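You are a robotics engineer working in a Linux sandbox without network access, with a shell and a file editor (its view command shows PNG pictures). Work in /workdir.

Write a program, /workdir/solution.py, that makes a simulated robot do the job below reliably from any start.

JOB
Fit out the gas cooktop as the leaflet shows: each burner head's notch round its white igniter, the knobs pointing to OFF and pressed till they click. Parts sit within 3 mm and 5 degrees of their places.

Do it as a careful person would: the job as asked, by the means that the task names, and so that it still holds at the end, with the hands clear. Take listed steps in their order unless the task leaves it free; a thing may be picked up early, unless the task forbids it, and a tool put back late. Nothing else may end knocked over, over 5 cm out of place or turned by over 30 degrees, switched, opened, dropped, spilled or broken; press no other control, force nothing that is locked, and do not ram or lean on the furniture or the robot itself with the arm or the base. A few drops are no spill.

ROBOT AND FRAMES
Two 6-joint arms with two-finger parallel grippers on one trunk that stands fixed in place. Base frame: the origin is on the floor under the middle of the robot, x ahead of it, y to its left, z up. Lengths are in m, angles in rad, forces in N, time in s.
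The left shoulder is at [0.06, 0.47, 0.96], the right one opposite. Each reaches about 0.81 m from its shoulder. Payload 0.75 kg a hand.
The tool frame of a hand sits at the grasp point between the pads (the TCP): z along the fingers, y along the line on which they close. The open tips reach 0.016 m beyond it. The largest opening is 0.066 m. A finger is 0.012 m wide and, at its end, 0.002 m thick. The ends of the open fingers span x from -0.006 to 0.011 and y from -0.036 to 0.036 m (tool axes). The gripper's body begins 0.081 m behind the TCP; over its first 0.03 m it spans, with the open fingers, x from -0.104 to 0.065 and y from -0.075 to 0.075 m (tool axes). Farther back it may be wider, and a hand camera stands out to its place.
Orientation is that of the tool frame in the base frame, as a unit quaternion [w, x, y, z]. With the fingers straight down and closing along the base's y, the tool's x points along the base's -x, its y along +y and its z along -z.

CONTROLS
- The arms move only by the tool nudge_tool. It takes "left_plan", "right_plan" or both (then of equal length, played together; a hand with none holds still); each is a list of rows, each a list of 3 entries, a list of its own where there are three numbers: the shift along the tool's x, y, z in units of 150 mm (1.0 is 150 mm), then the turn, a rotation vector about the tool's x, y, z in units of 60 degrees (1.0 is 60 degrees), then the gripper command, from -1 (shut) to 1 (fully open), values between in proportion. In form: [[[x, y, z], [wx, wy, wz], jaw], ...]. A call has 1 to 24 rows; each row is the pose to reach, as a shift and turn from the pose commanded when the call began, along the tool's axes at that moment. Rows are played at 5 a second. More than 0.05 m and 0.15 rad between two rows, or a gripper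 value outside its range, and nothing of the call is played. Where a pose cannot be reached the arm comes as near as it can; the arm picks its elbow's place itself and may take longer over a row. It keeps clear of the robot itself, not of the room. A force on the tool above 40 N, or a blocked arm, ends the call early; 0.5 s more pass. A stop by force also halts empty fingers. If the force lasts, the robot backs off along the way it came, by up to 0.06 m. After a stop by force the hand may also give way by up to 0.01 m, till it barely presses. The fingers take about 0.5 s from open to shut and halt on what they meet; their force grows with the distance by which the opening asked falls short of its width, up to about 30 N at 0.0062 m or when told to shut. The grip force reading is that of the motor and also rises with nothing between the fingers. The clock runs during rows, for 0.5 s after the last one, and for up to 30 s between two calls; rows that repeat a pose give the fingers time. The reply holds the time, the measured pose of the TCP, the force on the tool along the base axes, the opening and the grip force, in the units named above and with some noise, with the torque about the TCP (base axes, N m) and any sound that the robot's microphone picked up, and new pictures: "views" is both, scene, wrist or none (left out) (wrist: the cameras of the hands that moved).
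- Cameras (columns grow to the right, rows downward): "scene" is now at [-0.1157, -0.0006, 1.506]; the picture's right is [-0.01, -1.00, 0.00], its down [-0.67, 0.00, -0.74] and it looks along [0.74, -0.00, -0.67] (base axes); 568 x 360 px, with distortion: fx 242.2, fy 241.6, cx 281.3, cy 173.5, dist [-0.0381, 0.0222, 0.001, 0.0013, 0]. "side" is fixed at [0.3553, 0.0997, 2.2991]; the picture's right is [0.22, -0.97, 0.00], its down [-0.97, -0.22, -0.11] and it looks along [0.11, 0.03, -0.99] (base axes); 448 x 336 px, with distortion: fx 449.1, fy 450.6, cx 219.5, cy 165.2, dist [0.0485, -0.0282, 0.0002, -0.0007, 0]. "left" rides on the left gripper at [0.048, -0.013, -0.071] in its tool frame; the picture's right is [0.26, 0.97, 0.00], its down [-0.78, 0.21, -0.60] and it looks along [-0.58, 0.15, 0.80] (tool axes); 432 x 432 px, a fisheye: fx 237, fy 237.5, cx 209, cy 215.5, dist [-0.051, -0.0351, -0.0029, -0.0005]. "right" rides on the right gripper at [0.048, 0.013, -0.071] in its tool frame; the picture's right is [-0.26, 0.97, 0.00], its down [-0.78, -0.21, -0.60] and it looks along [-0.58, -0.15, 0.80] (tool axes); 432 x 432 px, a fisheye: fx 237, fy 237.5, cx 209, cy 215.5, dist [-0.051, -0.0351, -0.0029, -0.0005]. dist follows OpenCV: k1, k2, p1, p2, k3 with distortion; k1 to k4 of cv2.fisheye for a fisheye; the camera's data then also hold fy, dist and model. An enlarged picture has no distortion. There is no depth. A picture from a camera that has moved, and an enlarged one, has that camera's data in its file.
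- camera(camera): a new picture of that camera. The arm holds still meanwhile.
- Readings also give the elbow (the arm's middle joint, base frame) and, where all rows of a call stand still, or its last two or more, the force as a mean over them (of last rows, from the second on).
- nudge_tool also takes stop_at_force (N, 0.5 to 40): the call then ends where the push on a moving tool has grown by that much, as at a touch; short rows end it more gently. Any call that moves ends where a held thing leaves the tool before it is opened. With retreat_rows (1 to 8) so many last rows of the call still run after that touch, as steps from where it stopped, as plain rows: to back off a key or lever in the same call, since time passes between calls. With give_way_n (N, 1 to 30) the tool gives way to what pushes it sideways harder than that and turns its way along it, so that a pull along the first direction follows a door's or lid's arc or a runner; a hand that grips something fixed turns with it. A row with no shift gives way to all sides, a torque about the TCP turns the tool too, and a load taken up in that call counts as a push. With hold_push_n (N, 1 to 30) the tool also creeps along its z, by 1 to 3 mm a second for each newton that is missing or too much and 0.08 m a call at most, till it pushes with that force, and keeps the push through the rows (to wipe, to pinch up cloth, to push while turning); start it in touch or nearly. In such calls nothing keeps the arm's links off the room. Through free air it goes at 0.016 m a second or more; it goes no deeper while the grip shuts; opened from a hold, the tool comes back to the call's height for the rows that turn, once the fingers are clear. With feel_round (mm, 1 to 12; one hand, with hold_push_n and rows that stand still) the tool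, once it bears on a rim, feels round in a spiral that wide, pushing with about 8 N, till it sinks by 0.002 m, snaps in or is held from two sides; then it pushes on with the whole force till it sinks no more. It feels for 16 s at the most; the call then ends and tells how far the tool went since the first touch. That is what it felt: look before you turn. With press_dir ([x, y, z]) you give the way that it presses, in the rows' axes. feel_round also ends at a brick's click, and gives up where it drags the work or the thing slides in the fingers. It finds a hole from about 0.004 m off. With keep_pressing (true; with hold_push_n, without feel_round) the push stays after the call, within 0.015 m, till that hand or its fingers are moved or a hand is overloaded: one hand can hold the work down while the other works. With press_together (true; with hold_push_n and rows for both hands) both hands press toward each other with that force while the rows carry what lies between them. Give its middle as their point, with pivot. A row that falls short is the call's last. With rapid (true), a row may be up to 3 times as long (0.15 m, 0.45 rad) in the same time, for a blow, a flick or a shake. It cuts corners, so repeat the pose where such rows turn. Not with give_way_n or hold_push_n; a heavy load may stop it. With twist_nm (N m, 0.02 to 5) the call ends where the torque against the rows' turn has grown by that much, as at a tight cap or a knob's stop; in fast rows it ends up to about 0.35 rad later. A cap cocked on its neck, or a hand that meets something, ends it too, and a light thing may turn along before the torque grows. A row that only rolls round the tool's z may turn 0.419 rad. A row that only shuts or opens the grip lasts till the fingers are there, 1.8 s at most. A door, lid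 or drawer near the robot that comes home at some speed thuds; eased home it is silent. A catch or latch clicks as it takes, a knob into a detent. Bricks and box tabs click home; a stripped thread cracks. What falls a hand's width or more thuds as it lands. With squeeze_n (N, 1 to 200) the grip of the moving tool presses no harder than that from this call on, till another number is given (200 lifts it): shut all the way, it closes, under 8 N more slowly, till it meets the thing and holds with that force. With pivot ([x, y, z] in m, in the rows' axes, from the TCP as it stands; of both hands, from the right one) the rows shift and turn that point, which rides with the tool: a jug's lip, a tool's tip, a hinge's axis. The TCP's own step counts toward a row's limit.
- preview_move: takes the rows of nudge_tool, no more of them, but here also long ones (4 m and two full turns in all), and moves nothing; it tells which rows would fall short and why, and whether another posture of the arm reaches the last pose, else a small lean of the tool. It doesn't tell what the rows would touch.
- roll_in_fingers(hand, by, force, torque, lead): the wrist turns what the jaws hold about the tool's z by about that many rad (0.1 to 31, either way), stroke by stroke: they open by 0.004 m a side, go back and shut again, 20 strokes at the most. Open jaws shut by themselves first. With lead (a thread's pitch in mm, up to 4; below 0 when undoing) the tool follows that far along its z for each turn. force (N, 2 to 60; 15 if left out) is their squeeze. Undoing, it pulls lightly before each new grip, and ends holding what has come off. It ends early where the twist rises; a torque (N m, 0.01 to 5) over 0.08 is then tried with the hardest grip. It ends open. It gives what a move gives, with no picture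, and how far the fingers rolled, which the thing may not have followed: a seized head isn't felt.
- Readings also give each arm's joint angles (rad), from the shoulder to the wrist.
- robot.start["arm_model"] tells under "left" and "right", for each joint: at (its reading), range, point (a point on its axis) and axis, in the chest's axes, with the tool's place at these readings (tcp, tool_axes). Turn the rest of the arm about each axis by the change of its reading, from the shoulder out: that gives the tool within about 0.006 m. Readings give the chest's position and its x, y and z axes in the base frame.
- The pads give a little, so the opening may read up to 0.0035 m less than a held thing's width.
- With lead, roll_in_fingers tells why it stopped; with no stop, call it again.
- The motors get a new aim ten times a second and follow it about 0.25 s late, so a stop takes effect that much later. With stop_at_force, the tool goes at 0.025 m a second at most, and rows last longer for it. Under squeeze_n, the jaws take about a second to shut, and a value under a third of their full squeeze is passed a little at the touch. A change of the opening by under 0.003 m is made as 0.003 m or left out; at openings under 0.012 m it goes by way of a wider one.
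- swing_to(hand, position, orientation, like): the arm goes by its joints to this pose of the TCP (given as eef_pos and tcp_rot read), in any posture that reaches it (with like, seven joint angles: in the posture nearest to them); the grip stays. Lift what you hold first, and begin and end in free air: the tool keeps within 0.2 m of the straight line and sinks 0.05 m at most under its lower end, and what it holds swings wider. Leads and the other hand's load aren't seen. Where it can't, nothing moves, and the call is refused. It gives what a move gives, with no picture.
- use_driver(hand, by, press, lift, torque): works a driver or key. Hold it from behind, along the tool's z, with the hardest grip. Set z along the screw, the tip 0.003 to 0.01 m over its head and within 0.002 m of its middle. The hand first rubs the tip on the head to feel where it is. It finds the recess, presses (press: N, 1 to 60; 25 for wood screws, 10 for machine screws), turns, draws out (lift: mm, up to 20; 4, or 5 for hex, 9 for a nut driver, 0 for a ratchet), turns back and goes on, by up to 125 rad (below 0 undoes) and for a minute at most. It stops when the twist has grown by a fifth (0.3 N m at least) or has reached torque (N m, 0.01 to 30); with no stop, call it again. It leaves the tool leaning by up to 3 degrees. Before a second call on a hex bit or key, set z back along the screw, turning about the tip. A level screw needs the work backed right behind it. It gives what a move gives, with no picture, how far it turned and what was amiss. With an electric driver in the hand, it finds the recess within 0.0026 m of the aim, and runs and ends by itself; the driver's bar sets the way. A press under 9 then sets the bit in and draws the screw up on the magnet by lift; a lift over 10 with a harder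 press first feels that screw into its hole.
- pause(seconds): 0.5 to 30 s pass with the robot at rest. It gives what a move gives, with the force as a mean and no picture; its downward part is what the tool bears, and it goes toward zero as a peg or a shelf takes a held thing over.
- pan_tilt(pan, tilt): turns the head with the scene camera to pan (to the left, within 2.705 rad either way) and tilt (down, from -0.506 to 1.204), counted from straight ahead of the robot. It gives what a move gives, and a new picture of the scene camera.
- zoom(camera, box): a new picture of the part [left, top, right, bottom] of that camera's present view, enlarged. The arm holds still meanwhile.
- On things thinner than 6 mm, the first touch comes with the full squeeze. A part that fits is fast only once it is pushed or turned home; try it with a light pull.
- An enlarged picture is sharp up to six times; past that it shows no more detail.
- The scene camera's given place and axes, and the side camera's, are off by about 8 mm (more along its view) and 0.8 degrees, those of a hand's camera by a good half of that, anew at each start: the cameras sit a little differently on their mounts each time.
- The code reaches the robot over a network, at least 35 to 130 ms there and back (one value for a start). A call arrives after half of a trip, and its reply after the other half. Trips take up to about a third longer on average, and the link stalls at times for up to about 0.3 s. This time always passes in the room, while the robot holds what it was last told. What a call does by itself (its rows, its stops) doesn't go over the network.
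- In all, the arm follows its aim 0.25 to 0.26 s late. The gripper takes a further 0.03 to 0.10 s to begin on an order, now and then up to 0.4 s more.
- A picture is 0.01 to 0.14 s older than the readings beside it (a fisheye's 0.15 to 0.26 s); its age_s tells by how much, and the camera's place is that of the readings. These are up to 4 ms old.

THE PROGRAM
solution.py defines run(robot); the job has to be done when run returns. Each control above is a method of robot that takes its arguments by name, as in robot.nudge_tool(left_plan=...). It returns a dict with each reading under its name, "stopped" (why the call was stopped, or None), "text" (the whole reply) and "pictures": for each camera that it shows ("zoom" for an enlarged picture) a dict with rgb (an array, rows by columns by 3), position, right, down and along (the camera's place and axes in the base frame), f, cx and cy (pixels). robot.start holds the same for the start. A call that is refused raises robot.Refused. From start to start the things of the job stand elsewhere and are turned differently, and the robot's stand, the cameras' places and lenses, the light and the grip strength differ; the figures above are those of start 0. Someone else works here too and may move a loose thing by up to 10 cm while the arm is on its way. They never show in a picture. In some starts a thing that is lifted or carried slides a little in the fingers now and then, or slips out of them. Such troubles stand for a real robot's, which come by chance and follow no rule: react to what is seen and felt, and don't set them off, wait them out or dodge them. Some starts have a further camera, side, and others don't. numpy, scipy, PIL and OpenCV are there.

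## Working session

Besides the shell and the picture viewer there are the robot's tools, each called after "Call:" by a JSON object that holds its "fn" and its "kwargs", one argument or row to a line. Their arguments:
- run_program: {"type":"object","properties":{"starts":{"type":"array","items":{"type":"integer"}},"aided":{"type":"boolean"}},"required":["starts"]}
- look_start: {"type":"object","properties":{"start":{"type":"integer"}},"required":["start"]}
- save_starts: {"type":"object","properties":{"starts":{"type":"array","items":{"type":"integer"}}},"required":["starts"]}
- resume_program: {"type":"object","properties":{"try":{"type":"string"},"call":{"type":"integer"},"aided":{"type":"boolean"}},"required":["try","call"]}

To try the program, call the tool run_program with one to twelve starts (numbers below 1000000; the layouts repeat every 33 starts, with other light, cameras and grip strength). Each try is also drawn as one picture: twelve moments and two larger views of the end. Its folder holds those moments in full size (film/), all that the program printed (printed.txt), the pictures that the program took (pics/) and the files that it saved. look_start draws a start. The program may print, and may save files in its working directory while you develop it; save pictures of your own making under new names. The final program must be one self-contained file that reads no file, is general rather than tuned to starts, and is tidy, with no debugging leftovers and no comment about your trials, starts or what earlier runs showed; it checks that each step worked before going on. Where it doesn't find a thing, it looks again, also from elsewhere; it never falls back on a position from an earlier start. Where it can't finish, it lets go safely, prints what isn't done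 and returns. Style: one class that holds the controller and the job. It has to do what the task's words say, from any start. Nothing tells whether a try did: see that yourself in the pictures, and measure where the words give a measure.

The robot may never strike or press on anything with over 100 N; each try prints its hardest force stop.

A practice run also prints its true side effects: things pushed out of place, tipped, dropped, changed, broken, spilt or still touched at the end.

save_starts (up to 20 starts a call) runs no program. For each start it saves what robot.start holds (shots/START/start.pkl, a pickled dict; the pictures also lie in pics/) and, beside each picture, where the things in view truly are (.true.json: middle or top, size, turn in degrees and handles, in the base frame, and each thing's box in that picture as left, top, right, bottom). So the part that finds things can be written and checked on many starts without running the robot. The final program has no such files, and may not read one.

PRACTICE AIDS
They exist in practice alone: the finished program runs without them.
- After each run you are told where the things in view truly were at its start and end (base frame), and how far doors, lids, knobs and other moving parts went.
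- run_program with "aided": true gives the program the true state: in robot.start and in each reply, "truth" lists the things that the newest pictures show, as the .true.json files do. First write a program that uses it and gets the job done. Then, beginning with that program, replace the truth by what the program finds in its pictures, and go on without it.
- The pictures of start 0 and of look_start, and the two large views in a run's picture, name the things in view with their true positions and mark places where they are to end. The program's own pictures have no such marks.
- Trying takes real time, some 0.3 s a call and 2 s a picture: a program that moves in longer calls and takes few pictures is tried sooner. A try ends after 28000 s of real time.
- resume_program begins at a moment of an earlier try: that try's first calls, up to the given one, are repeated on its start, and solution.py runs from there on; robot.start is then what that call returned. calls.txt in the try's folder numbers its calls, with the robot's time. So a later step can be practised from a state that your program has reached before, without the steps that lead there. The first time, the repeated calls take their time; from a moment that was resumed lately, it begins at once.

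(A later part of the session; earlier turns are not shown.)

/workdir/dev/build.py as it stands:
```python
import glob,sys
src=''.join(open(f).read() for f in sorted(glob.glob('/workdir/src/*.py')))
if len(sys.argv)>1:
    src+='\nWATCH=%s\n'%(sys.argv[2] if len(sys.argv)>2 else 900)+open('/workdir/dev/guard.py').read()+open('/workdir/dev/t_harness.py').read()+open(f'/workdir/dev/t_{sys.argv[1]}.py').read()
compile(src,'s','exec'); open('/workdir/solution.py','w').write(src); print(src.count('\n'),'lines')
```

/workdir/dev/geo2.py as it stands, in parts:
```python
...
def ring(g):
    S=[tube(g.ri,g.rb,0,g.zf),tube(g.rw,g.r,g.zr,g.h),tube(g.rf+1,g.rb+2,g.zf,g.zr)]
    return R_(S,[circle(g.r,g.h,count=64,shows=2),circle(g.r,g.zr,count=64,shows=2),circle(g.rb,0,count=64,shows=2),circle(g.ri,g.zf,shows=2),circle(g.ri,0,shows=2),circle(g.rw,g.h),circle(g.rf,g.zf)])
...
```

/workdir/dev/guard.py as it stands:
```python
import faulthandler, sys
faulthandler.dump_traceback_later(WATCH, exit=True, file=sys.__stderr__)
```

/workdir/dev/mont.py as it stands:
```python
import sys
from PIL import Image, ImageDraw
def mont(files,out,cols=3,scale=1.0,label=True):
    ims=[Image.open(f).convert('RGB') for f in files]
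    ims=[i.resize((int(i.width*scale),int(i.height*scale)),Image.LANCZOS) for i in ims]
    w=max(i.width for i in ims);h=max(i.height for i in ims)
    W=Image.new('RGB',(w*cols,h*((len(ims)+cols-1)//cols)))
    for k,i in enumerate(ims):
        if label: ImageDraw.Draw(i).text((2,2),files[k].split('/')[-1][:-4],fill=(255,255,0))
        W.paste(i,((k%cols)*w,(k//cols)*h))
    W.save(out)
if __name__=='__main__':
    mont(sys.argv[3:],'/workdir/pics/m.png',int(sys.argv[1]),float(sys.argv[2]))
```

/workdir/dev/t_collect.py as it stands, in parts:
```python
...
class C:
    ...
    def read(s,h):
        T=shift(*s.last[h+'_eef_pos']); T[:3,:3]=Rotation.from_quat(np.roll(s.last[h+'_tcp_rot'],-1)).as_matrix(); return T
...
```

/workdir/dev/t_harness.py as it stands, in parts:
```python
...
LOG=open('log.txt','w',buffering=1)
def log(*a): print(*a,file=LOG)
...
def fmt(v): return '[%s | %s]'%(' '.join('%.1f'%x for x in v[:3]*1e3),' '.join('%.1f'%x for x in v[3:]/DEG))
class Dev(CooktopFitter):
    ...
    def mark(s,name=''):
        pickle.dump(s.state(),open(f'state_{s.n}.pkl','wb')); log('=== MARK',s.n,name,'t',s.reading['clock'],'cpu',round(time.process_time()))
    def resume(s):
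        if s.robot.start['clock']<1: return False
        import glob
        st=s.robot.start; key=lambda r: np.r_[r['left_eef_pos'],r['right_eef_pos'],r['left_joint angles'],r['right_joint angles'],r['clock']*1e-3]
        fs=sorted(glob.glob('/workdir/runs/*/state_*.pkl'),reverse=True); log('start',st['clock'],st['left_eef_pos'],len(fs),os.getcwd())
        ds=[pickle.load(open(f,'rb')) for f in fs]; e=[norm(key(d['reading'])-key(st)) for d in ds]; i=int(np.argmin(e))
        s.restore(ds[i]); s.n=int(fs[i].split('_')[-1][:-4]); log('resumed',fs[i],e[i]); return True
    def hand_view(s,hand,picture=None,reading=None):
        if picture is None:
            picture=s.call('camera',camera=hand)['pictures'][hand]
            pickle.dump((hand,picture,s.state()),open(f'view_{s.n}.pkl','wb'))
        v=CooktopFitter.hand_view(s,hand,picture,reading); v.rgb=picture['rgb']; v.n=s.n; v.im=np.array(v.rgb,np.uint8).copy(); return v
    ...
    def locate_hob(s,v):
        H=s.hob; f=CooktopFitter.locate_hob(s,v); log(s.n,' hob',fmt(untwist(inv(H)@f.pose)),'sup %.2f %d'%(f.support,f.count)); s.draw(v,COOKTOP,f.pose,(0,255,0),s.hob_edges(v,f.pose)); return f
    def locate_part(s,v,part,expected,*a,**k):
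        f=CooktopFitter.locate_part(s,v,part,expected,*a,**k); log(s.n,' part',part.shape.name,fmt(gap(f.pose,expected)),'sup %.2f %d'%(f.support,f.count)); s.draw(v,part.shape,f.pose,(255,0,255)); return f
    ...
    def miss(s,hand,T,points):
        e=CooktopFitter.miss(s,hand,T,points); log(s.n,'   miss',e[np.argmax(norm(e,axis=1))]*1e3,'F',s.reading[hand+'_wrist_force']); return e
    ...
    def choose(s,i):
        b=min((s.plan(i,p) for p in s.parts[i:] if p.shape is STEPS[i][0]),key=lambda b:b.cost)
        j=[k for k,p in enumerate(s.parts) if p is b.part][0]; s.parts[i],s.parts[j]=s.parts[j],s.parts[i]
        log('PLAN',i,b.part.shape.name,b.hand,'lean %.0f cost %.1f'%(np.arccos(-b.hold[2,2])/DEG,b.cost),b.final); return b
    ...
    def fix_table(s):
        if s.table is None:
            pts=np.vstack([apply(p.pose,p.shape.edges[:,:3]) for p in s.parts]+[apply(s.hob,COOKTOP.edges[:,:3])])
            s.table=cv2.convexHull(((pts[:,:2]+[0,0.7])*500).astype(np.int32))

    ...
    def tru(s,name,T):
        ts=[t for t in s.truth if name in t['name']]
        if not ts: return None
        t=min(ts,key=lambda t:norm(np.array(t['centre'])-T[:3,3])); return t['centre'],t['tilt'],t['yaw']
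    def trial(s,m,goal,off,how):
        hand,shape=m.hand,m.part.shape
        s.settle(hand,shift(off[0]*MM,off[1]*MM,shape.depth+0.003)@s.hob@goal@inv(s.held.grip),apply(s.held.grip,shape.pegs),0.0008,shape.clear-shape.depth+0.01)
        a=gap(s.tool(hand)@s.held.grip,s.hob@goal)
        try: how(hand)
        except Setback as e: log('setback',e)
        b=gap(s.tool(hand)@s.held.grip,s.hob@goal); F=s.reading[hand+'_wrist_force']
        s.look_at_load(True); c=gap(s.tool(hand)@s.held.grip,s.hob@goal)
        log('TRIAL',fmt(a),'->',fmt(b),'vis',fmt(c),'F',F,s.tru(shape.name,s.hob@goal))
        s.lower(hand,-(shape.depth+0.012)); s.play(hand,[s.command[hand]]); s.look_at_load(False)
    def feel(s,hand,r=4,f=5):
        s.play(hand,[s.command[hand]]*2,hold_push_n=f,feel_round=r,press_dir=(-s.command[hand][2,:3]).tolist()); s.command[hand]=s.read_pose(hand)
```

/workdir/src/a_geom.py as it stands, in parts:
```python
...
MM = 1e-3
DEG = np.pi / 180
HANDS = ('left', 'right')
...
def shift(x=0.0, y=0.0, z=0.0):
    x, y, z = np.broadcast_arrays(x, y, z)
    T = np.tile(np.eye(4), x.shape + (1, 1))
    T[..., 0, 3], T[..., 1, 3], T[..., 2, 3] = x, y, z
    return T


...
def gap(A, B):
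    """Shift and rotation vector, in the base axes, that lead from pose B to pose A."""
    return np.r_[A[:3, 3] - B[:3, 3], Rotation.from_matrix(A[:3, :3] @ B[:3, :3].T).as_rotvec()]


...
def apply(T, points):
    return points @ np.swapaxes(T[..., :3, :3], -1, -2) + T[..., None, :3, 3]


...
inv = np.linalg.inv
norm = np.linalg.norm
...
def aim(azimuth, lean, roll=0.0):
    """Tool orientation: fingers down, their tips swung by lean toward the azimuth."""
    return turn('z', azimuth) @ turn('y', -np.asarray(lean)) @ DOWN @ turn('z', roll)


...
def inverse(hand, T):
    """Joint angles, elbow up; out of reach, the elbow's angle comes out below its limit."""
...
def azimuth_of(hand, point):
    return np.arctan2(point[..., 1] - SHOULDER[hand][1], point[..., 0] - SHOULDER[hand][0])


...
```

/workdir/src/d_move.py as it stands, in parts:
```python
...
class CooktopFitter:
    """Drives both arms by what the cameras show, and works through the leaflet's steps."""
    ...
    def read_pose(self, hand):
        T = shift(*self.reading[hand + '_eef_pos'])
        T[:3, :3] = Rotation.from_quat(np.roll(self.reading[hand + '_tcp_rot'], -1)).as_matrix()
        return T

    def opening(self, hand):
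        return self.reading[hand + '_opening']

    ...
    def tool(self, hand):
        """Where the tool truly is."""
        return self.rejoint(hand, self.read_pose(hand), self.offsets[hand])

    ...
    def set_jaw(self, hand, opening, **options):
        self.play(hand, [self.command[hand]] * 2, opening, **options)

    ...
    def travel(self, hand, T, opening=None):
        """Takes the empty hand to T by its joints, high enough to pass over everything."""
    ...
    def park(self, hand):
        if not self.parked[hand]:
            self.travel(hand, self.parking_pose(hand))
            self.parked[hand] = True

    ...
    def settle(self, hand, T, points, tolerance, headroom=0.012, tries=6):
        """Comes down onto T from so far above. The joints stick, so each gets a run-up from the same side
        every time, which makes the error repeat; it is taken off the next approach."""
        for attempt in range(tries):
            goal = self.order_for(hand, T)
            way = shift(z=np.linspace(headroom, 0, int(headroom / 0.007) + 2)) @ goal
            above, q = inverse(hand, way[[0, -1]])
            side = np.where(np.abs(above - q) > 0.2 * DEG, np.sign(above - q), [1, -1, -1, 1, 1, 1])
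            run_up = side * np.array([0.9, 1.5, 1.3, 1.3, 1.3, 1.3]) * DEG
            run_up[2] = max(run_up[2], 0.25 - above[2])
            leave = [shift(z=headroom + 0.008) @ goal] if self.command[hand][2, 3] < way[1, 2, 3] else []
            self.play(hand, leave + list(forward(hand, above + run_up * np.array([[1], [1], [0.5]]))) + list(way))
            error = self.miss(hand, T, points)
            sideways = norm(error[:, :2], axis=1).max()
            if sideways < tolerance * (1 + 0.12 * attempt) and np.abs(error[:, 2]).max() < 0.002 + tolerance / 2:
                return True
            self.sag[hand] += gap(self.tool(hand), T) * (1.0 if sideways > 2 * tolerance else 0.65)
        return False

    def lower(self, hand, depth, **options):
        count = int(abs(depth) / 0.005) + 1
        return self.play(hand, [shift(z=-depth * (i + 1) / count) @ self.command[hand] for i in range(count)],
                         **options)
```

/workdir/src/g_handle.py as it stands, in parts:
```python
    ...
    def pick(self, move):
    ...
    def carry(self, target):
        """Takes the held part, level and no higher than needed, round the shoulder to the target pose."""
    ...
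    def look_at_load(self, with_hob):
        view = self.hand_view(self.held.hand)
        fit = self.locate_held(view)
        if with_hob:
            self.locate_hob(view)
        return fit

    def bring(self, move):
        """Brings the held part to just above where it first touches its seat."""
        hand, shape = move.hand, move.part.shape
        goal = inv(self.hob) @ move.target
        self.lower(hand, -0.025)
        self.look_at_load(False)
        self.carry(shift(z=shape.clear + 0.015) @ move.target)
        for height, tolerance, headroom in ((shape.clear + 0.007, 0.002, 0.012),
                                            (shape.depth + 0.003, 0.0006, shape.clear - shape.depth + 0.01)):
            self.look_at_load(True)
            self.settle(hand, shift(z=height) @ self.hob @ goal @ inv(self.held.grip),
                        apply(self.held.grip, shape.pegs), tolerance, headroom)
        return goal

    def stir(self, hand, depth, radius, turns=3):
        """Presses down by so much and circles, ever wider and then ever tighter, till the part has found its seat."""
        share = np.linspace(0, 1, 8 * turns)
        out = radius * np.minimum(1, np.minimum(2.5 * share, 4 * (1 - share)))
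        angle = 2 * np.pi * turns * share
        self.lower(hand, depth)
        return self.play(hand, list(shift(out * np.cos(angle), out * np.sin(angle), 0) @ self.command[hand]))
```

```bash
cd /workdir && grep -v miss runs/017*/log.txt
```

```text
start 72.6 [0.2968, 0.5996, 1.0482] 10 /workdir/runs/017_start0
resumed /workdir/runs/012_start0/state_31.pkl 0.0003162277660168558
PLAN 0 drip ring left lean 27 cost 1.6 True
33  part drip ring [-1.2 -0.7 -0.9 | -0.2 0.0 -0.0] sup 0.71 92
36  part drip ring [0.3 -0.2 -0.4 | -0.2 0.1 -0.0] sup 0.71 88
41  held [1.4 0.5 -1.8 | -1.0 0.6 0.3] sup 0.71 73 tilt 2.4 op 0.0016
43  held [-0.0 -0.1 0.0 | -0.6 -0.2 -0.1] sup 0.71 72 tilt 1.8 op 0.0016
43  hob [-0.5 0.7 -0.3 | -0.0 0.1 0.1] sup 0.95 37
46  held [-0.0 0.0 0.1 | 0.0 0.0 0.0] sup 0.69 70 tilt 0.4 op 0.0016
46  hob [0.0 -0.3 -0.7 | -0.1 0.0 0.0] sup 1.00 41
=== MARK 47 brought t 97.6 cpu 1
53  held [0.9 0.7 -3.1 | -2.9 1.2 0.6] sup 0.49 41 tilt 3.7 op 0.0016
53  hob [0.4 0.8 -0.3 | 0.0 -0.1 -0.0] sup 0.94 12
TRIAL [2.2 -0.5 6.3 | 0.1 0.2 -0.4] -> [4.0 -1.3 3.9 | 0.2 -0.6 -0.4] vis [2.4 -1.6 6.9 | 2.7 -2.5 -0.4] F [-6.6, 3.6, 7.4] ([0.603, 0.277, 0.799], 4, -105.0)
56  held [-0.7 -1.4 -0.6 | 1.0 -0.4 -0.2] sup 0.64 55 tilt 2.5 op 0.0016
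65  held [2.8 2.2 -3.0 | -2.5 2.3 1.1] sup 0.54 46 tilt 3.8 op 0.0021
65  hob [0.3 0.1 -0.1 | 0.0 0.0 0.1] sup 0.88 10
TRIAL [0.2 0.9 11.9 | -0.1 -0.3 0.0] -> [2.9 -3.7 4.2 | -0.3 -1.2 -0.5] vis [1.9 -0.9 7.8 | 3.2 -2.1 -0.6] F [-4.4, 0.7, 12.4] ([0.603, 0.278, 0.8], 4, -104.0)
68  held [-0.8 -1.3 0.8 | 1.2 -0.9 -0.4] sup 0.57 49 tilt 2.2 op 0.0018
74  held [1.2 1.0 -2.2 | -1.6 1.6 0.8] sup 0.54 46 tilt 2.5 op 0.0021
74  hob [0.1 0.2 0.4 | 0.0 -0.0 0.1] sup 0.93 17
TRIAL [-1.4 0.3 5.9 | -0.1 0.3 -0.3] -> [1.9 -2.0 5.2 | -0.3 -1.0 -0.5] vis [1.3 -1.0 7.5 | 2.0 -1.5 -0.6] F [-9.4, 4.5, 13.6] ([0.603, 0.279, 0.799], 3, -103.0)
77  held [-0.5 -1.3 1.2 | 1.9 -0.8 -0.5] sup 0.62 53 tilt 1.1 op 0.0018
84  held [2.3 1.0 -1.5 | -1.9 2.6 1.2] sup 0.47 40 tilt 3.4 op 0.0023
84  hob [-0.2 -0.1 -0.1 | 0.0 -0.0 -0.1] sup 0.90 10
TRIAL [-0.7 -1.7 7.2 | -0.0 -0.0 0.2] -> [2.4 -4.4 5.9 | -0.2 -1.0 -0.1] vis [1.6 -1.9 7.5 | 3.2 -1.2 0.0] F [-3.9, 0.7, 12.6] ([0.604, 0.278, 0.799], 3, -101.0)
87  held [-1.5 1.2 -1.2 | -0.1 -7.7 -0.6] sup 0.45 38 tilt 4.8 op 0.0018
94 TEXT the left tool went since the first touch: [-0.0082, 0.0005, -0.0043]
95  held [-1.7 -2.1 -3.4 | 3.3 0.3 -0.3] sup 0.62 50 tilt 2.3 op 0.0021
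95  hob [-0.2 0.1 0.6 | -0.0 0.0 -0.1] sup 0.90 35
TRIAL [0.7 0.7 5.8 | 0.1 0.2 0.1] -> [-5.8 -1.1 2.7 | 0.1 -1.1 -2.7] vis [-8.1 -3.9 5.2 | -1.3 2.0 -2.6] F [9.5, -4.1, 6.7] ([0.597, 0.278, 0.793], 0, -105.0)
98  held [-0.8 -0.7 2.5 | 0.3 0.3 0.1] sup 0.61 50 tilt 3.0 op 0.0021
105 STOP stopped in row 2 (left hand): it sank and bears again, or is held from two sides; the commanded pose is now the measured one
105 TEXT the left tool went since the first touch: [-0.0107, -0.0038, -0.0063] / stopped in row 2 (left hand): it sank and bears again, or is held from two sides; the commanded pose is now the measured one
setback stopped in row 2 (left hand): it sank and bears again, or is held from two sides; the commanded pose is now the measured one
106  held [-2.3 1.7 -0.9 | 0.2 -7.0 -3.2] sup 0.28 20 tilt 11.2 op 0.0025
106  hob [-0.1 0.0 1.1 | -0.0 0.0 0.1] sup 0.68 26
TRIAL [4.2 -3.9 11.5 | -0.6 -0.8 -0.9] -> [-6.4 -11.0 1.8 | -4.1 0.9 -3.0] vis [-6.2 -11.0 1.8 | -4.1 0.9 -3.1] F [-1.4, 1.1, 0.6] ([0.595, 0.276, 0.796], 3, -102.0)
109  held [4.7 -0.5 -1.1 | 0.3 3.3 1.4] sup 0.60 50 tilt 3.7 op 0.0018
115 TEXT the left tool went since the first touch: [-0.0028, 0.0008, 0.002]
116  held [2.3 2.7 1.9 | -1.4 -0.9 -0.1] sup 0.60 56 tilt 0.3 op 0.0021
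116  hob [0.1 0.5 1.2 | 0.0 -0.0 -0.0] sup 0.83 21
TRIAL [-3.1 0.3 6.2 | 0.0 0.0 -0.1] -> [-6.5 0.8 7.3 | 0.2 1.4 -0.3] vis [-4.9 3.7 6.2 | 0.2 -0.2 -0.2] F [3.2, -6.2, 6.5] ([0.597, 0.284, 0.797], 1, -100.0)
119  held [-1.7 -2.2 2.1 | 0.9 0.3 -0.1] sup 0.53 49 tilt 1.5 op 0.0018
126 TEXT the left tool went since the first touch: [-0.0037, 0.0011, 0.001]
127  held [2.1 3.2 -1.0 | -1.3 -0.9 -0.1] sup 0.61 58 tilt 0.1 op 0.0021
127  hob [0.2 -0.3 0.8 | 0.0 -0.0 -0.0] sup 0.85 23
TRIAL [-0.4 0.1 2.7 | 0.1 0.6 -0.1] -> [-4.3 0.7 3.2 | 0.0 1.6 -0.5] vis [-3.5 4.4 5.0 | -0.1 0.1 -0.4] F [3.3, -6.0, 6.0] ([0.597, 0.284, 0.797], 0, -101.0)
130  held [-1.7 -2.5 1.4 | 0.8 0.5 0.1] sup 0.54 49 tilt 1.8 op 0.0018
```

```bash
cd /workdir && grep  -E "miss|TRIAL" runs/017*/log.txt | cut -c1-70
```

```text
34    miss [-2.6  0.7  1.1] F [2.0, 0.2, 2.6]
35    miss [-1.   1.2 -0.1] F [1.7, 0.2, 3.4]
37    miss [-1.7  1.   0.2] F [-2.6, 0.0, 5.8]
38    miss [-0.5  0.4  0.5] F [2.0, 0.1, 5.0]
44    miss [ 0.5  2.2 -2.7] F [2.6, -1.1, 2.9]
45    miss [ 0.7  0.4 -0.8] F [1.3, -0.8, 3.4]
47    miss [ 0.3  0.2 -2. ] F [3.1, -1.3, 3.6]
48    miss [ 0.5  1.5 -1.2] F [2.3, -1.0, 3.9]
49    miss [-1.1 -0.2  0.3] F [2.8, -1.1, 2.8]
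50    miss [ 0.2 -0.5 -1.7] F [3.3, -1.7, 3.0]
TRIAL [2.2 -0.5 6.3 | 0.1 0.2 -0.4] -> [4.0 -1.3 3.9 | 0.2 -0.6 -0.4] 
57    miss [ 3.2 -0.8  9.5] F [-1.4, -0.5, 11.7]
58    miss [ 0.2 -1.3 -2.6] F [0.1, 0.1, 8.3]
59    miss [ 3.2 -1.4  8.4] F [-1.1, 0.0, 15.3]
60    miss [-1.6  0.5 -3.3] F [-5.8, 2.8, 12.1]
61    miss [-1.7  0.7 -3.5] F [-3.2, 0.2, 12.0]
62    miss [ 0.2 -1.1  3.9] F [-4.8, 0.2, 16.0]
TRIAL [0.2 0.9 11.9 | -0.1 -0.3 0.0] -> [2.9 -3.7 4.2 | -0.3 -1.2 -0.5
69    miss [-0.   0.7 -2.7] F [-2.3, -0.9, 11.6]
70    miss [-0.2  1.5 -1.9] F [-1.2, 0.9, 9.7]
71    miss [ 0.6  0.3 -2.1] F [0.8, 0.8, 8.3]
TRIAL [-1.4 0.3 5.9 | -0.1 0.3 -0.3] -> [1.9 -2.0 5.2 | -0.3 -1.0 -0.5
78    miss [-1.   0.3 -1.9] F [-1.5, -0.1, 9.7]
79    miss [ 1.  -0.3 -1.3] F [-2.0, 2.3, 7.6]
80    miss [-0.9  0.5 -1.1] F [-0.4, 1.6, 7.3]
81    miss [-0.7  0.3 -0.8] F [-0.3, 0.1, 7.9]
TRIAL [-0.7 -1.7 7.2 | -0.0 -0.0 0.2] -> [2.4 -4.4 5.9 | -0.2 -1.0 -0.
88    miss [-0.3 -1.4 -0.9] F [0.2, -0.5, 7.5]
89    miss [2.7 0.3 9.9] F [-2.8, 1.0, 16.8]
90    miss [-0.6 -0.5 -2.7] F [-4.5, 2.4, 13.8]
91    miss [-1.  -0.5 -2.4] F [-1.9, 0.7, 11.8]
92    miss [-1.2  0.9 -2.4] F [-1.3, 0.2, 11.8]
93    miss [-1.3  0.7 -2.2] F [-2.8, 0.8, 12.0]
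TRIAL [0.7 0.7 5.8 | 0.1 0.2 0.1] -> [-5.8 -1.1 2.7 | 0.1 -1.1 -2.7] v
99    miss [-6.7 -2.6 -0.9] F [-6.4, 3.2, 15.2]
100    miss [ 3.6 -5.2  7.9] F [-4.7, 0.9, 18.2]
101    miss [-2.  -3.4 -1.3] F [-6.6, 1.0, 18.5]
102    miss [ 2.  -0.1  7.4] F [-8.1, 2.3, 24.9]
103    miss [-0.4  5.1  4.1] F [-15.5, 5.5, 30.8]
104    miss [ 4.2 -5.9  3.5] F [-15.4, 5.8, 28.3]
TRIAL [4.2 -3.9 11.5 | -0.6 -0.8 -0.9] -> [-6.4 -11.0 1.8 | -4.1 0.9 -
110    miss [ 5.4 -0.9  6.7] F [-18.4, 6.5, 25.8]
111    miss [ 1.  -1.9 -0. ] F [-13.3, 2.0, 24.3]
112    miss [-0.9 -0.6 -3.6] F [-8.9, 1.1, 22.6]
113    miss [-1.1  0.2 -2.2] F [-10.1, 1.6, 20.8]
114    miss [-1.1  0.3 -1.8] F [-10.9, 3.2, 20.8]
TRIAL [-3.1 0.3 6.2 | 0.0 0.0 -0.1] -> [-6.5 0.8 7.3 | 0.2 1.4 -0.3] v
120    miss [-2.6  3.7 -6.4] F [-12.5, 2.3, 21.6]
121    miss [1.8 9.7 3.8] F [-15.7, 3.4, 25.9]
122    miss [4.7 1.4 3. ] F [-9.9, 2.0, 25.2]
123    miss [-0.6  1.6 -6.8] F [-6.1, 0.9, 20.3]
124    miss [-1.2  3.3 -0.3] F [-11.3, 4.2, 20.0]
125    miss [-0.4  2.1 -5.3] F [-5.1, 2.0, 15.5]
TRIAL [-0.4 0.1 2.7 | 0.1 0.6 -0.1] -> [-4.3 0.7 3.2 | 0.0 1.6 -0.5] v
```

```bash
cd /workdir && python3 dev/mont.py 4 0.75 runs/017_start0/fit_00{46,53,56,65,68,87,95,98}.png runs/017_start0/fit_01{06,09,16,19}.png; sed -n 44,66p runs/017_start0/calls.txt
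```

```text
44 93.0 s nudge_tool
45 95.1 s nudge_tool
46 95.2 s camera
47 97.6 s nudge_tool
48 100.2 s nudge_tool
49 102.7 s nudge_tool
50 105.3 s nudge_tool
51 106.2 s nudge_tool
52 111.6 s nudge_tool
53 111.7 s camera
54 113.1 s nudge_tool
55 113.9 s nudge_tool
56 113.9 s camera
57 116.5 s nudge_tool
58 119.1 s nudge_tool
59 121.7 s nudge_tool
60 124.4 s nudge_tool
61 126.9 s nudge_tool
62 129.5 s nudge_tool
63 130.5 s nudge_tool
64 135.8 s nudge_tool
65 135.9 s camera
66 137.3 s nudge_tool
```

View /workdir/pics/m.png

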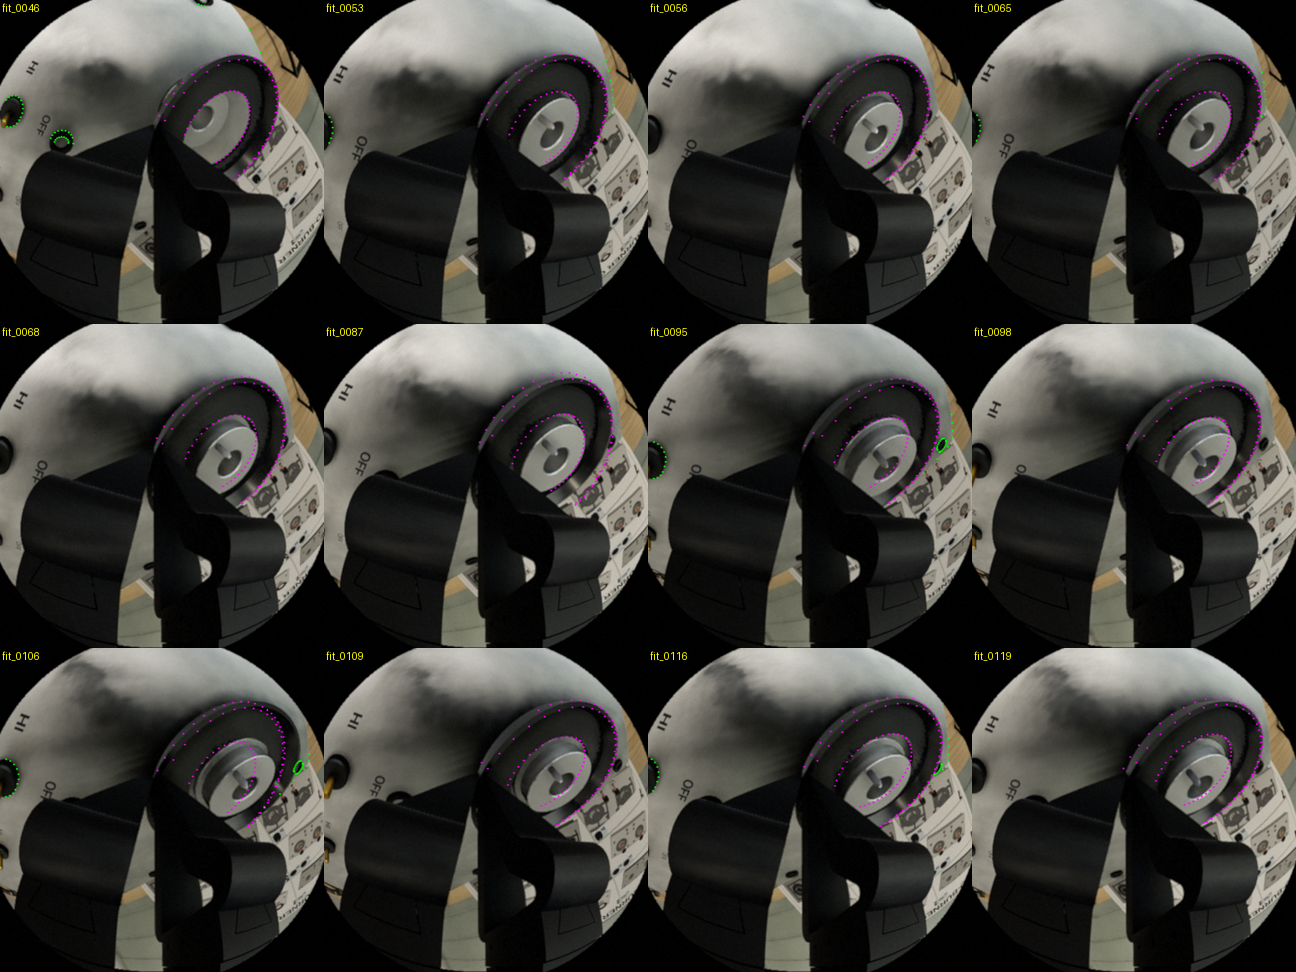

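```bash
cd /workdir && cat > dev/t_a.py <<'E'
def run(robot):
    s=Dev(robot); s.resume(); s.fix_table()
    tips=np.array([(0.003,0.02,0.016),(0.003,-0.02,0.016)])
    try:
        for h,x,y,lean,yaw in [('left',0.6,0.28,9,0),('left',0.6,0.04,30,0),('left',0.47,0.2,0,0.7),('left',0.47,0.11,9,-0.5),('right',0.54,0.0,27,0),('right',0.37,-0.05,0,1.5)]:
            P=np.array([x,y,0.85]); T=shift(*P)@aim(azimuth_of(h,P)+yaw,lean*DEG); s.park(HANDS[h=='left']); s.travel(h,shift(z=0.03)@T)
            log('POSE',h,x,y,lean)
            for rep,steps in enumerate([(3,3,3,3),(6,6),(12,)]):
                s.settle(h,T,tips,0.0006); a=s.tool(h); out=[]
                for d in steps: s.lower(h,d*MM); out.append(gap(s.tool(h)@shift(z=0.016),a@shift(z=0.016))[:3]*1e3)
                log('DESC',*out)
            a=s.tool(h); out=[]
            for d in (10,10,10,10): s.lower(h,-d*MM); out.append(gap(s.tool(h)@shift(z=0.016),a@shift(z=0.016))[:3]*1e3)
            log('ASC',*out)
    except Exception: traceback.print_exc(file=LOG); print('EXC')
E
python3 dev/build.py a 500
```

```text
1183 lines
```

Call:
{"fn": "resume_program", "kwargs": {
  "try": "012_start0",
  "call": 31,
  "aided": true
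}}

```text
start 0: the program ran to its end; ended at 292 s after 138 calls; force stops 0; side effects: none; picture: runs/018_start0/film.png
truly, at the start (base frame, m): gas cooktop middle [0.57, 0.16, 0.777], turned -90.0 degrees; drip ring middle [0.449, 0.623, 0.747], turned -31.0 degrees; large burner head middle [0.376, -0.051, 0.752], turned 12.0 degrees; large burner cap middle [0.372, 0.239, 0.747], turned -180.0 degrees; burner grate middle [0.647, 0.569, 0.765], turned -84.0 degrees; knob bezel middle [0.368, 0.464, 0.744], turned -73.0 degrees; drip ring middle [0.436, -0.292, 0.747], turned 1.0 degrees; small burner head middle [0.372, 0.353, 0.752], turned 156.0 degrees; small burner cap middle [0.372, 0.059, 0.747], turned -93.0 degrees; burner grate middle [0.66, -0.257, 0.765], turned 43.0 degrees; knob bezel middle [0.462, -0.168, 0.744], turned -98.0 degrees; control knob middle [0.46, 0.458, 0.752], turned -98.0 degrees; control knob middle [0.366, 0.156, 0.752], turned 108.0 degrees
truly, at the end (base frame, m): gas cooktop middle [0.57, 0.16, 0.777], turned -90.0 degrees; drip ring middle [0.449, 0.623, 0.747], turned -31.0 degrees; large burner head middle [0.376, -0.051, 0.752], turned 12.0 degrees; large burner cap middle [0.372, 0.239, 0.747], turned -180.0 degrees; burner grate middle [0.647, 0.569, 0.765], turned -84.0 degrees; knob bezel middle [0.368, 0.464, 0.744], turned -73.0 degrees; drip ring middle [0.436, -0.292, 0.747], turned 1.0 degrees; small burner head middle [0.372, 0.353, 0.752], turned 156.0 degrees; small burner cap middle [0.372, 0.059, 0.747], turned -93.0 degrees; burner grate middle [0.66, -0.257, 0.765], turned 43.0 degrees; knob bezel middle [0.462, -0.168, 0.744], turned -98.0 degrees; control knob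 middle [0.46, 0.458, 0.752], turned -98.0 degrees; control knob middle [0.366, 0.156, 0.752], turned 108.0 degrees
```

```bash
cd /workdir && sed 's/ F \[.*//' runs/018*/log.txt | awk '/miss/{sub(/.*miss /,""); printf "%s",$0; next}{print "  " $0}'
```

```text
  start 72.6 [0.2968, 0.5996, 1.0482] 11 /workdir/runs/018_start0
  resumed /workdir/runs/012_start0/state_31.pkl 0.0003162277660168558
  POSE left 0.6 0.28 9
[-1.4  2.8 -2.5][-0.2  0.9 -0. ][0.7 0.7 1.7][-0.   0.1 -0.5]  DESC [ 0.  -0.5 -2.7] [-0.4 -0.  -6.2] [-0.5 -0.1 -9.8] [ -0.3  -0.2 -12.7]
[ 0.2 -0.2 -0.3]  DESC [-0.7  0.1 -6.2] [ -0.5   0.1 -12.4]
[-0.5 -0.8 -0.3][0.9 0.3 0.1][-0.4  0.6 -0.1]  DESC [ -0.1  -0.1 -12.2]
  ASC [-4.5  1.4 -0.8] [-7.1  2.1  0.8] [-6.6  2.   7.1] [-6.   1.4 18.3]
  POSE left 0.6 0.04 30
[-0.1  0.2 -3.6][ 0.8  0.4 -0.2][ 0.   0.2 -1.5]  DESC [-0.6  0.3 -3.5] [-0.8  0.7 -8.1] [-0.2 -0.1 -8.9] [ -0.1   0.  -11.5]
[ 0.9  0.3 -0.5][ 0.2  1.3 -4.1][ 0.7 -0.2  3.3][-0.7 -1.4 -1.1][-0.2  0.4  1.8]  DESC [-0.3 -0.2 -5.2] [  0.6  -0.4 -10.4]
[-0.   0.5  1.8]  DESC [ -0.4   0.5 -13. ]
  ASC [-3.2  2.  -5.3] [-3.   2.   2.8] [-4.7  2.7  5. ] [-3.5  1.3 18.2]
  POSE left 0.47 0.2 0
[ 0.1 -1.5  7. ][-1.7  0.2  0.1][1.7 0.8 0.3][-0.5 -0.3  0.9]  DESC [ 0.2 -0.4 -3.7] [-0.  -0.  -7.2] [-0.1 -0.  -9.7] [ -0.2   0.  -12.9]
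[ 0.7 -0.9  0.2][-0.4  0.6  0.3][ 0.9 -0.6 -0.4][-0.6 -0.4 -0.2]  DESC [-0.1  0.  -5.9] [  0.1  -0.3 -11.2]
[-0.   0.5  0.9]  DESC [  0.1  -0.2 -12.4]
  ASC [-4.2  2.  -1. ] [-7.7  4.2  3.1] [-7.6  3.8 12.1] [-7.2  3.  22.4]
  POSE left 0.47 0.11 9
[-0.6  0.3 -1. ][-0.7 -0.1 -0.3][ 0.4  0.5 -0. ]  DESC [ 0.4 -0.7 -3.8] [-0.  -0.6 -7. ] [-0.5 -0.5 -9.8] [ -0.5  -0.4 -13.2]
[-0.5 -0.6 -0.1][-0.5 -0.5  0.5][ 1.9  0.7 -1.7][-1.1  0.5  2.2][ 0.1 -0.4 -1.1]  DESC [ 0.6 -0.4 -5.2] [ -0.4   0.  -11.9]
[ 0.8  0.5 -0.8][ 0.4 -0.2 -0.6]  DESC [ -0.4   0.2 -11.6]
  ASC [-3.7  2.2 -0.9] [-4.9  2.4  2.9] [-6.4  3.1  9.9] [-6.4  2.8 18.6]
  POSE right 0.54 0.0 27
[-4.1  0.2 -4.3][-0.8 -0.6 -1.8][ 0.6 -1.2 -0.7][-0.9  0.2  0.9][-0.6  1.1 -0.5][ 0.7 -1.8 -5.7]  DESC [ 0.5  0.3 -0.5] [ 0.2  0.1 -3.1] [ 0.6  0.3 -3.1] [ 0.9  0.5 -6.1]
[1.6 1.3 4.9][-1.5 -0.7 -2.1][ 0.4 -0.   2.1]  DESC [ 0.2 -0.1 -4.6] [ 0.8  0.2 -9.6]
[ 1.1 -0.   4.2][0.7 0.6 0.3][-0.5 -0.2 -0.2]  DESC [  0.5  -0.  -11.3]
  ASC [-2.  -1.9  0.3] [-2.8 -3.1  3. ] [-3.3 -3.5  8.4] [-3.5 -4.  14.1]
  POSE right 0.37 -0.05 0
[ 0.9 -0.7  4.6][-0.2  0.1  2.4][0.3 0.7 0.3][-0.3  1.6 -0.2][ 0.9 -1.   0.4][ 0.3 -0.5 -0.1]  DESC [ 0.  -0.3 -3.4] [-0.1 -0.5 -6.3] [-0.3 -0.5 -8.7] [ -0.5  -0.5 -11.5]
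[-2.3  0.  -0.4][ 1.8 -0.8  0.1][-0.   0.6  0.5]  DESC [-0.1 -0.2 -6.4] [ -0.1  -0.6 -12.3]
[-0.7 -1.5 -1.9][0.  2.1 2.9][ 1.4 -0.5 -0.5][-1.5  0.5 -0.3][ 0.8  0.4 -0.2][ 0.5 -0.9 -0.2]  DESC [ -0.5  -0.5 -11.8]
  ASC [-2.3 -3.4 -0.4] [-3.4 -4.8  3.6] [-3.1 -4.8 12.3] [-3.2 -5.2 21.1]
```

```bash
cd /workdir
python3 - <<'E'
p='/workdir/src/g_handle.py'; s=open(p).read()
a=s.index("    def bring(")
s=s[:a]+'''    def bring(self, move):
        """Brings the held part to above its seat; returns the seat's pose on the cooktop."""
        hand, shape = move.hand, move.part.shape
        goal = inv(self.hob) @ move.target
        self.lower(hand, -0.04)
        self.look_at_load(False)
        self.carry(shift(z=shape.clear + 0.015) @ move.target)
        self.look_at_load(True)
        self.hover(goal, shape.clear + 0.01, 0.002)
        self.look_at_load(True)
        return goal

    def hover(self, goal, height, tolerance):
        """Settles the held part so far above a pose on the cooktop."""
        shape, grip = self.held.part.shape, self.held.grip
        return self.settle(self.held.hand, shift(z=height) @ self.hob @ goal @ inv(grip), apply(grip, shape.pegs),
                           tolerance, max(0.012, shape.clear + 0.012 - height))

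    def let_go(self):
        hand, shape = self.held.hand, self.held.part.shape
        self.held = None
        self.set_jaw(hand, shape.opening, squeeze_n=200)
        self.lower(hand, -0.055)
'''
open(p,'w').write(s)
p='/workdir/src/d_move.py'; s=open(p).read()
s=s.replace("leave = [shift(z=headroom + 0.008) @ goal] if","leave = [shift(z=headroom + 0.02) @ goal] * 2 if")
s=s.replace("""            self.sag[hand] += gap(self.tool(hand), T) * (1.0 if sideways > 2 * tolerance else 0.65)""","""            change = gap(self.tool(hand), T) * (1.0 if sideways > 0.002 else 0.6)
            change[2] = np.clip(change[2] * 0.7, -0.008, 0.002)
            self.sag[hand] += change""")
s=s.replace("np.abs(error[:, 2]).max() < 0.002 + tolerance / 2","np.abs(error[:, 2]).max() < 0.0025 + tolerance")
open(p,'w').write(s)
p='/workdir/dev/t_harness.py'; s=open(p).read()
a=s.index("    def trial("); b=s.index("    def feel(")
s=s[:a]+'''    def trial(s,m,goal,off,how):
        hand,shape=m.hand,m.part.shape
        s.hover(inv(s.hob)@shift(off[0]*MM,off[1]*MM)@s.hob@goal,shape.depth+0.004,0.0007)
        a=gap(s.tool(hand)@s.held.grip,s.hob@goal)
        try: how(hand,a[2])
        except Setback as e: log('setback',e)
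        b=gap(s.tool(hand)@s.held.grip,s.hob@goal); F=s.reading[hand+'_wrist_force']; g,H=s.held.grip,s.hob
        s.look_at_load(True); c=gap(s.tool(hand)@s.held.grip,s.hob@goal)
        log('TRIAL',shape.name,fmt(a),'->',fmt(b),'vis',fmt(c),'F',F,s.tru(shape.name,s.hob@goal)); s.hob=H; s.held.grip=g
    def again(s,m,goal):
        s.lower(m.hand,-(m.part.shape.clear+0.035)); s.hover(goal,m.part.shape.clear+0.01,0.003); s.look_at_load(True)
    JL=[]
    def play(s,hand,poses,*a,**k):
        prev=([s.command[hand]]+list(poses)); r=CooktopFitter.play(s,hand,poses,*a,**k)
        s.JL.append((hand,inverse(hand,np.array(prev)),inverse(hand,s.read_pose(hand)),s.held and s.held.part.shape.name,s.n)); pickle.dump(s.JL,open('joints.pkl','wb')); return r
'''+s[b:]
open(p,'w').write(s)
E
cat > dev/t_a.py <<'E'
def hook(s,m,goal):
    hand=m.hand; d=s.tool(hand)[:3,3]-(s.tool(hand)@s.held.grip)[:3,3]; d[2]=0; d/=norm(d)
    def how(h,z):
        s.lower(h,z+0.001); s.play(h,[shift(*(-d*k*MM))@s.command[h] for k in (2,4,6,8)])
    s.trial(m,goal,d*3.5,how)
def run(robot):
    s=Dev(robot); s.resume(); s.fix_table()
    try:
        for i in (0,2,4,6,8,10):
            m=s.choose(i); s.pick(m); log('opening',s.opening(m.hand)); goal=s.bring(m); s.mark('brought')
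            if i==0: hook(s,m,goal)
            else: s.trial(m,goal,(0,0),lambda h,z: s.lower(h,z+0.002))
            s.let_go(); m.part.fitted=True; m.part.pose=goal
            v=s.hand_view(m.hand); s.locate_hob(v); s.locate_part(v,m.part,s.hob@goal,0.003,0.05); log('END',s.tru(m.part.shape.name,s.hob@goal)); s.mark('done')
    except Exception: traceback.print_exc(file=LOG); print('EXC')
E
python3 dev/build.py a 550
```

```text
1192 lines
```

Call:
{"fn": "resume_program", "kwargs": {
  "try": "012_start0",
  "call": 31,
  "aided": true
}}

```text
start 0: the program ran to its end; ended at 209 s after 82 calls; force stops 0; side effects: hob grate large is still touched; picture: runs/019_start0/film.png
truly, at the start (base frame, m): gas cooktop middle [0.57, 0.16, 0.777], turned -90.0 degrees; drip ring middle [0.449, 0.623, 0.747], turned -31.0 degrees; large burner head middle [0.376, -0.051, 0.752], turned 12.0 degrees; large burner cap middle [0.372, 0.239, 0.747], turned -180.0 degrees; burner grate middle [0.647, 0.569, 0.765], turned -84.0 degrees; knob bezel middle [0.368, 0.464, 0.744], turned -73.0 degrees; drip ring middle [0.436, -0.292, 0.747], turned 1.0 degrees; small burner head middle [0.372, 0.353, 0.752], turned 156.0 degrees; small burner cap middle [0.372, 0.059, 0.747], turned -93.0 degrees; burner grate middle [0.66, -0.257, 0.765], turned 43.0 degrees; knob bezel middle [0.462, -0.168, 0.744], turned -98.0 degrees; control knob middle [0.46, 0.458, 0.752], turned -98.0 degrees; control knob middle [0.366, 0.156, 0.752], turned 108.0 degrees
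truly, at the end (base frame, m): gas cooktop middle [0.574, 0.089, 0.777], turned -95.0 degrees; drip ring middle [0.612, 0.199, 0.796], turned -108.0 degrees; large burner head middle [0.613, 0.204, 0.804], turned -98.0 degrees; large burner cap middle [0.612, 0.204, 0.817], turned 86.0 degrees; burner grate middle [0.604, 0.345, 0.829], turned -66.0 degrees; knob bezel middle [0.368, 0.464, 0.744], turned -73.0 degrees; drip ring middle [0.436, -0.292, 0.747], turned 1.0 degrees; small burner head middle [0.372, 0.353, 0.752], turned 156.0 degrees; small burner cap middle [0.372, 0.059, 0.747], turned -93.0 degrees; burner grate middle [0.66, -0.265, 0.765], turned 43.0 degrees; knob bezel middle [0.462, -0.168, 0.744], turned -98.0 degrees; control knob middle [0.46, 0.458, 0.752], turned -98.0 degrees; control knob middle [0.366, 0.156, 0.752], turned 108.0 degrees; leaflet middle [0.839, 0.211, 0.873], turned -87.0 degrees
EXC
```

```bash
cd /workdir && cat > dev/lg.sh <<'E'
sed 's/\(miss.*\) F \[.*/\1/' $1/log.txt | awk '/miss \[/{sub(/.*miss /,""); gsub(/  +/," "); printf "%s",$0; next}{print " " $0}'
E
sh dev/lg.sh runs/019_start0
```

```text
 start 72.6 [0.2968, 0.5996, 1.0482] 11 /workdir/runs/019_start0
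 resumed /workdir/runs/012_start0/state_31.pkl 0.0003162277660168558
 PLAN 0 drip ring left lean 27 cost 1.6 True
 33  part drip ring [-1.1 -0.6 -0.8 | -0.2 -0.0 -0.0] sup 0.70 91
[-2.6 0.7 1. ][-0.1 0.6 -0.6] 36  part drip ring [0.0 -0.3 -1.1 | -0.1 0.0 -0.0] sup 0.70 88
[-1.4 0.8 0.7][0.4 0.4 1. ] opening 0.0016
 41  held [0.7 0.7 -2.6 | -1.2 0.4 0.2] sup 0.76 78 tilt 2.0 op 0.0016
 43  held [-0.0 -0.3 -0.3 | -0.6 0.0 0.0] sup 0.70 72 tilt 2.0 op 0.0016
 43  hob [-0.4 0.9 -0.1 | -0.1 0.1 0.1] sup 0.97 36
[ 1. 1.5 -3.6] 45  held [-0.0 0.1 0.1 | 0.0 -0.0 -0.0] sup 0.69 70 tilt 0.8 op 0.0016
 45  hob [-0.2 -0.2 -0.7 | -0.1 0.0 0.1] sup 0.92 36
 === MARK 45 brought t 94.3 cpu 1
[ 0.9 2.3 -2.7][ 0.8 -0.1 -0.8][ 1.1 -0.3 -0.9][-0. -0.1 0.7] 52  held [0.7 1.5 -2.1 | -2.8 0.5 0.3] sup 0.65 55 tilt 3.4 op 0.0018
 52  hob [0.7 0.4 0.7 | -0.0 -0.0 -0.2] sup 0.90 26
 TRIAL drip ring [-2.9 -2.0 9.7 | 0.1 -0.2 -0.0] -> [-1.5 -2.9 1.5 | 0.3 -0.5 -0.5] vis [-2.6 -2.4 4.0 | 2.2 -2.6 -0.3] F [-13.3, 6.2, 9.3] ([0.598, 0.276, 0.796], 3, -105.0)
 55  hob [0.1 -0.2 0.1 | 0.2 0.0 -0.0] sup 0.92 100
 55  part drip ring [0.6 0.2 1.7 | 2.7 -0.6 -0.0] sup 0.60 64
 END ([0.598, 0.276, 0.796], 2, -105.0)
 === MARK 55 done t 112.5 cpu 1
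 PLAN 2 large burner head left lean 9 cost 3.9 True
 57  part large burner head [4.0 1.3 -2.5 | 0.0 0.0 -0.7] sup 0.87 164
[ 1.7 0.5 -2.7][ 0.4 -0.4 -0.3] 60  part large burner head [0.1 0.2 -1.6 | 0.0 0.0 0.3] sup 0.84 157
[0.1 0. 0.4] opening 0.0593
 64  held [-0.3 -0.1 -0.6 | -0.4 -0.5 0.1] sup 0.70 122 tilt 2.6 op 0.0593
 67  held [0.9 0.0 0.2 | 0.4 3.2 1.0] sup 0.87 152 tilt 2.7 op 0.0593
 67  hob [-1.4 -1.8 1.1 | -0.2 -0.0 -0.2] sup 0.95 193
[-2.3 0.9 -0.3][ 0.4 -0.7 -0.9] 70  held [0.1 0.0 -0.1 | -0.3 0.3 -0.6] sup 0.85 149 tilt 0.2 op 0.0593
 70  hob [-0.2 -0.1 -0.2 | -0.2 0.1 -0.0] sup 0.93 161
 === MARK 70 brought t 137.0 cpu 2
[ 0.7 -0.1 -0.9][-0.4 -0.5 -0.4] 74  held [-0.2 -0.0 -2.8 | 0.2 -0.4 2.5] sup 0.81 140 tilt 0.5 op 0.0591
 74  hob [0.1 0.1 1.3 | -0.2 0.1 0.0] sup 0.92 114
 TRIAL large burner head [-0.4 -0.5 13.2 | 0.1 0.3 0.0] -> [0.8 2.3 0.3 | 0.1 0.2 0.4] vis [1.0 2.5 3.1 | -0.4 0.0 -2.1] F [5.9, -1.0, 6.4] ([0.598, 0.278, 0.804], 0, -93.0)
 77  hob [0.8 -0.0 2.0 | -0.3 -0.0 0.1] sup 0.92 199
 77  part large burner head [-0.2 2.0 4.5 | -0.8 0.3 -3.4] sup 0.89 166
 END ([0.598, 0.278, 0.804], 0, -94.0)
 === MARK 77 done t 146.8 cpu 2
 PLAN 4 large burner cap left lean 9 cost 1.8 True
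 80  part large burner cap [-0.6 1.2 -0.1 | 0.0 -0.1 -0.0] sup 0.79 53
[ 1.1 -3.2 5.3][-0.5 0. 3.1] 83  part large burner cap [0.5 2.4 -2.0 | -0.1 -0.1 -0.0] sup 0.64 42
[-0.9 -0.1 2.9] opening 0.0593
 87  held [1.2 0.4 -2.8 | -0.1 -0.7 0.0] sup 0.96 51 tilt 1.8 op 0.0593
 89  held [1.2 -0.4 -0.9 | -0.5 -1.7 0.1] sup 0.82 44 tilt 1.1 op 0.0593
 89  hob [1.4 1.4 0.4 | -0.0 -0.1 0.2] sup 0.97 61
[-1.8 2.9 -1. ][-0.8 -0.7 -1.8] 92  held [-0.5 0.2 0.1 | -1.5 -2.6 0.2] sup 0.64 34 tilt 3.1 op 0.0593
 92  hob [0.0 -0.2 0.2 | -0.0 0.0 -0.0] sup 0.93 25
 === MARK 92 brought t 174.0 cpu 2
[ 0.2 -1. 0.2][-0.6 -1.7 0.5][-1. 0.3 -3.2][0.1 0.1 0.6] 98  held [-0.7 0.4 -2.3 | 3.5 -4.1 -0.1] sup 0.68 36 tilt 5.9 op 0.0596
 98  hob [0.4 0.1 0.0 | 0.0 0.0 -0.0] sup 0.87 26
 TRIAL large burner cap [0.1 0.1 11.2 | -0.0 -0.0 -0.2] -> [1.7 -0.5 8.2 | -0.2 -0.6 -0.2] vis [1.8 -0.3 10.5 | -4.6 -3.7 -0.1] F [0.8, -0.2, 11.8] ([0.6, 0.277, 0.821], 9, 90.0)
 101  hob [-0.5 0.3 0.5 | -0.1 -0.1 -0.2] sup 0.98 118
 101  part large burner cap [1.1 -0.3 4.2 | 2.7 0.6 0.0] sup 0.68 45
 END ([0.598, 0.278, 0.817], 0, 91.0)
 === MARK 101 done t 188.6 cpu 2
 PLAN 6 grate left lean 9 cost 1.5 True
 103  part grate [0.2 0.9 -1.3 | 0.1 -0.1 0.2] sup 1.00 105
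[-0.2 -1.3 2.5] 105  part grate [0.1 0.1 -0.2 | 0.1 -0.1 0.1] sup 0.96 98
[-1.4 -2.4 2.6][1. 0.9 0.7][0.7 0.1 1.2] opening 0.0067
 111  held [-1.6 0.4 -1.1 | -0.4 -2.3 -0.2] sup 0.95 74 tilt 1.6 op 0.0067
 113  held [8.5 0.8 -2.0 | -1.9 12.2 -2.7] sup 0.17 15 tilt 13.8 op 0.0136
 Traceback (most recent call last):
   File "solution.py", line 1187, in run
     m=s.choose(i); s.pick(m); log('opening',s.opening(m.hand)); goal=s.bring(m); s.mark('brought')
                                                                      ~~~~~~~^^^
   File "solution.py", line 1066, in bring
     self.look_at_load(True)
     ~~~~~~~~~~~~~~~~~^^^^^^
   File "solution.py", line 1056, in look_at_load
     self.locate_hob(view)
     ~~~~~~~~~~~~~~~^^^^^^
   File "solution.py", line 1129, in locate_hob
     H=s.hob; f=CooktopFitter.locate_hob(s,v); log(s.n,' hob',fmt(untwist(inv(H)@f.pose)),'sup %.2f %d'%(f.support,f.count)); s.draw(v,COOKTOP,f.pose,(0,255,0),s.hob_edges(v,f.pose)); return f
                ~~~~~~~~~~~~~~~~~~~~~~~~^^^^^
   File "solution.py", line 890, in locate_hob
     raise Setback('the cooktop is not where it was')
 <run_path>.Setback: the cooktop is not where it was
```

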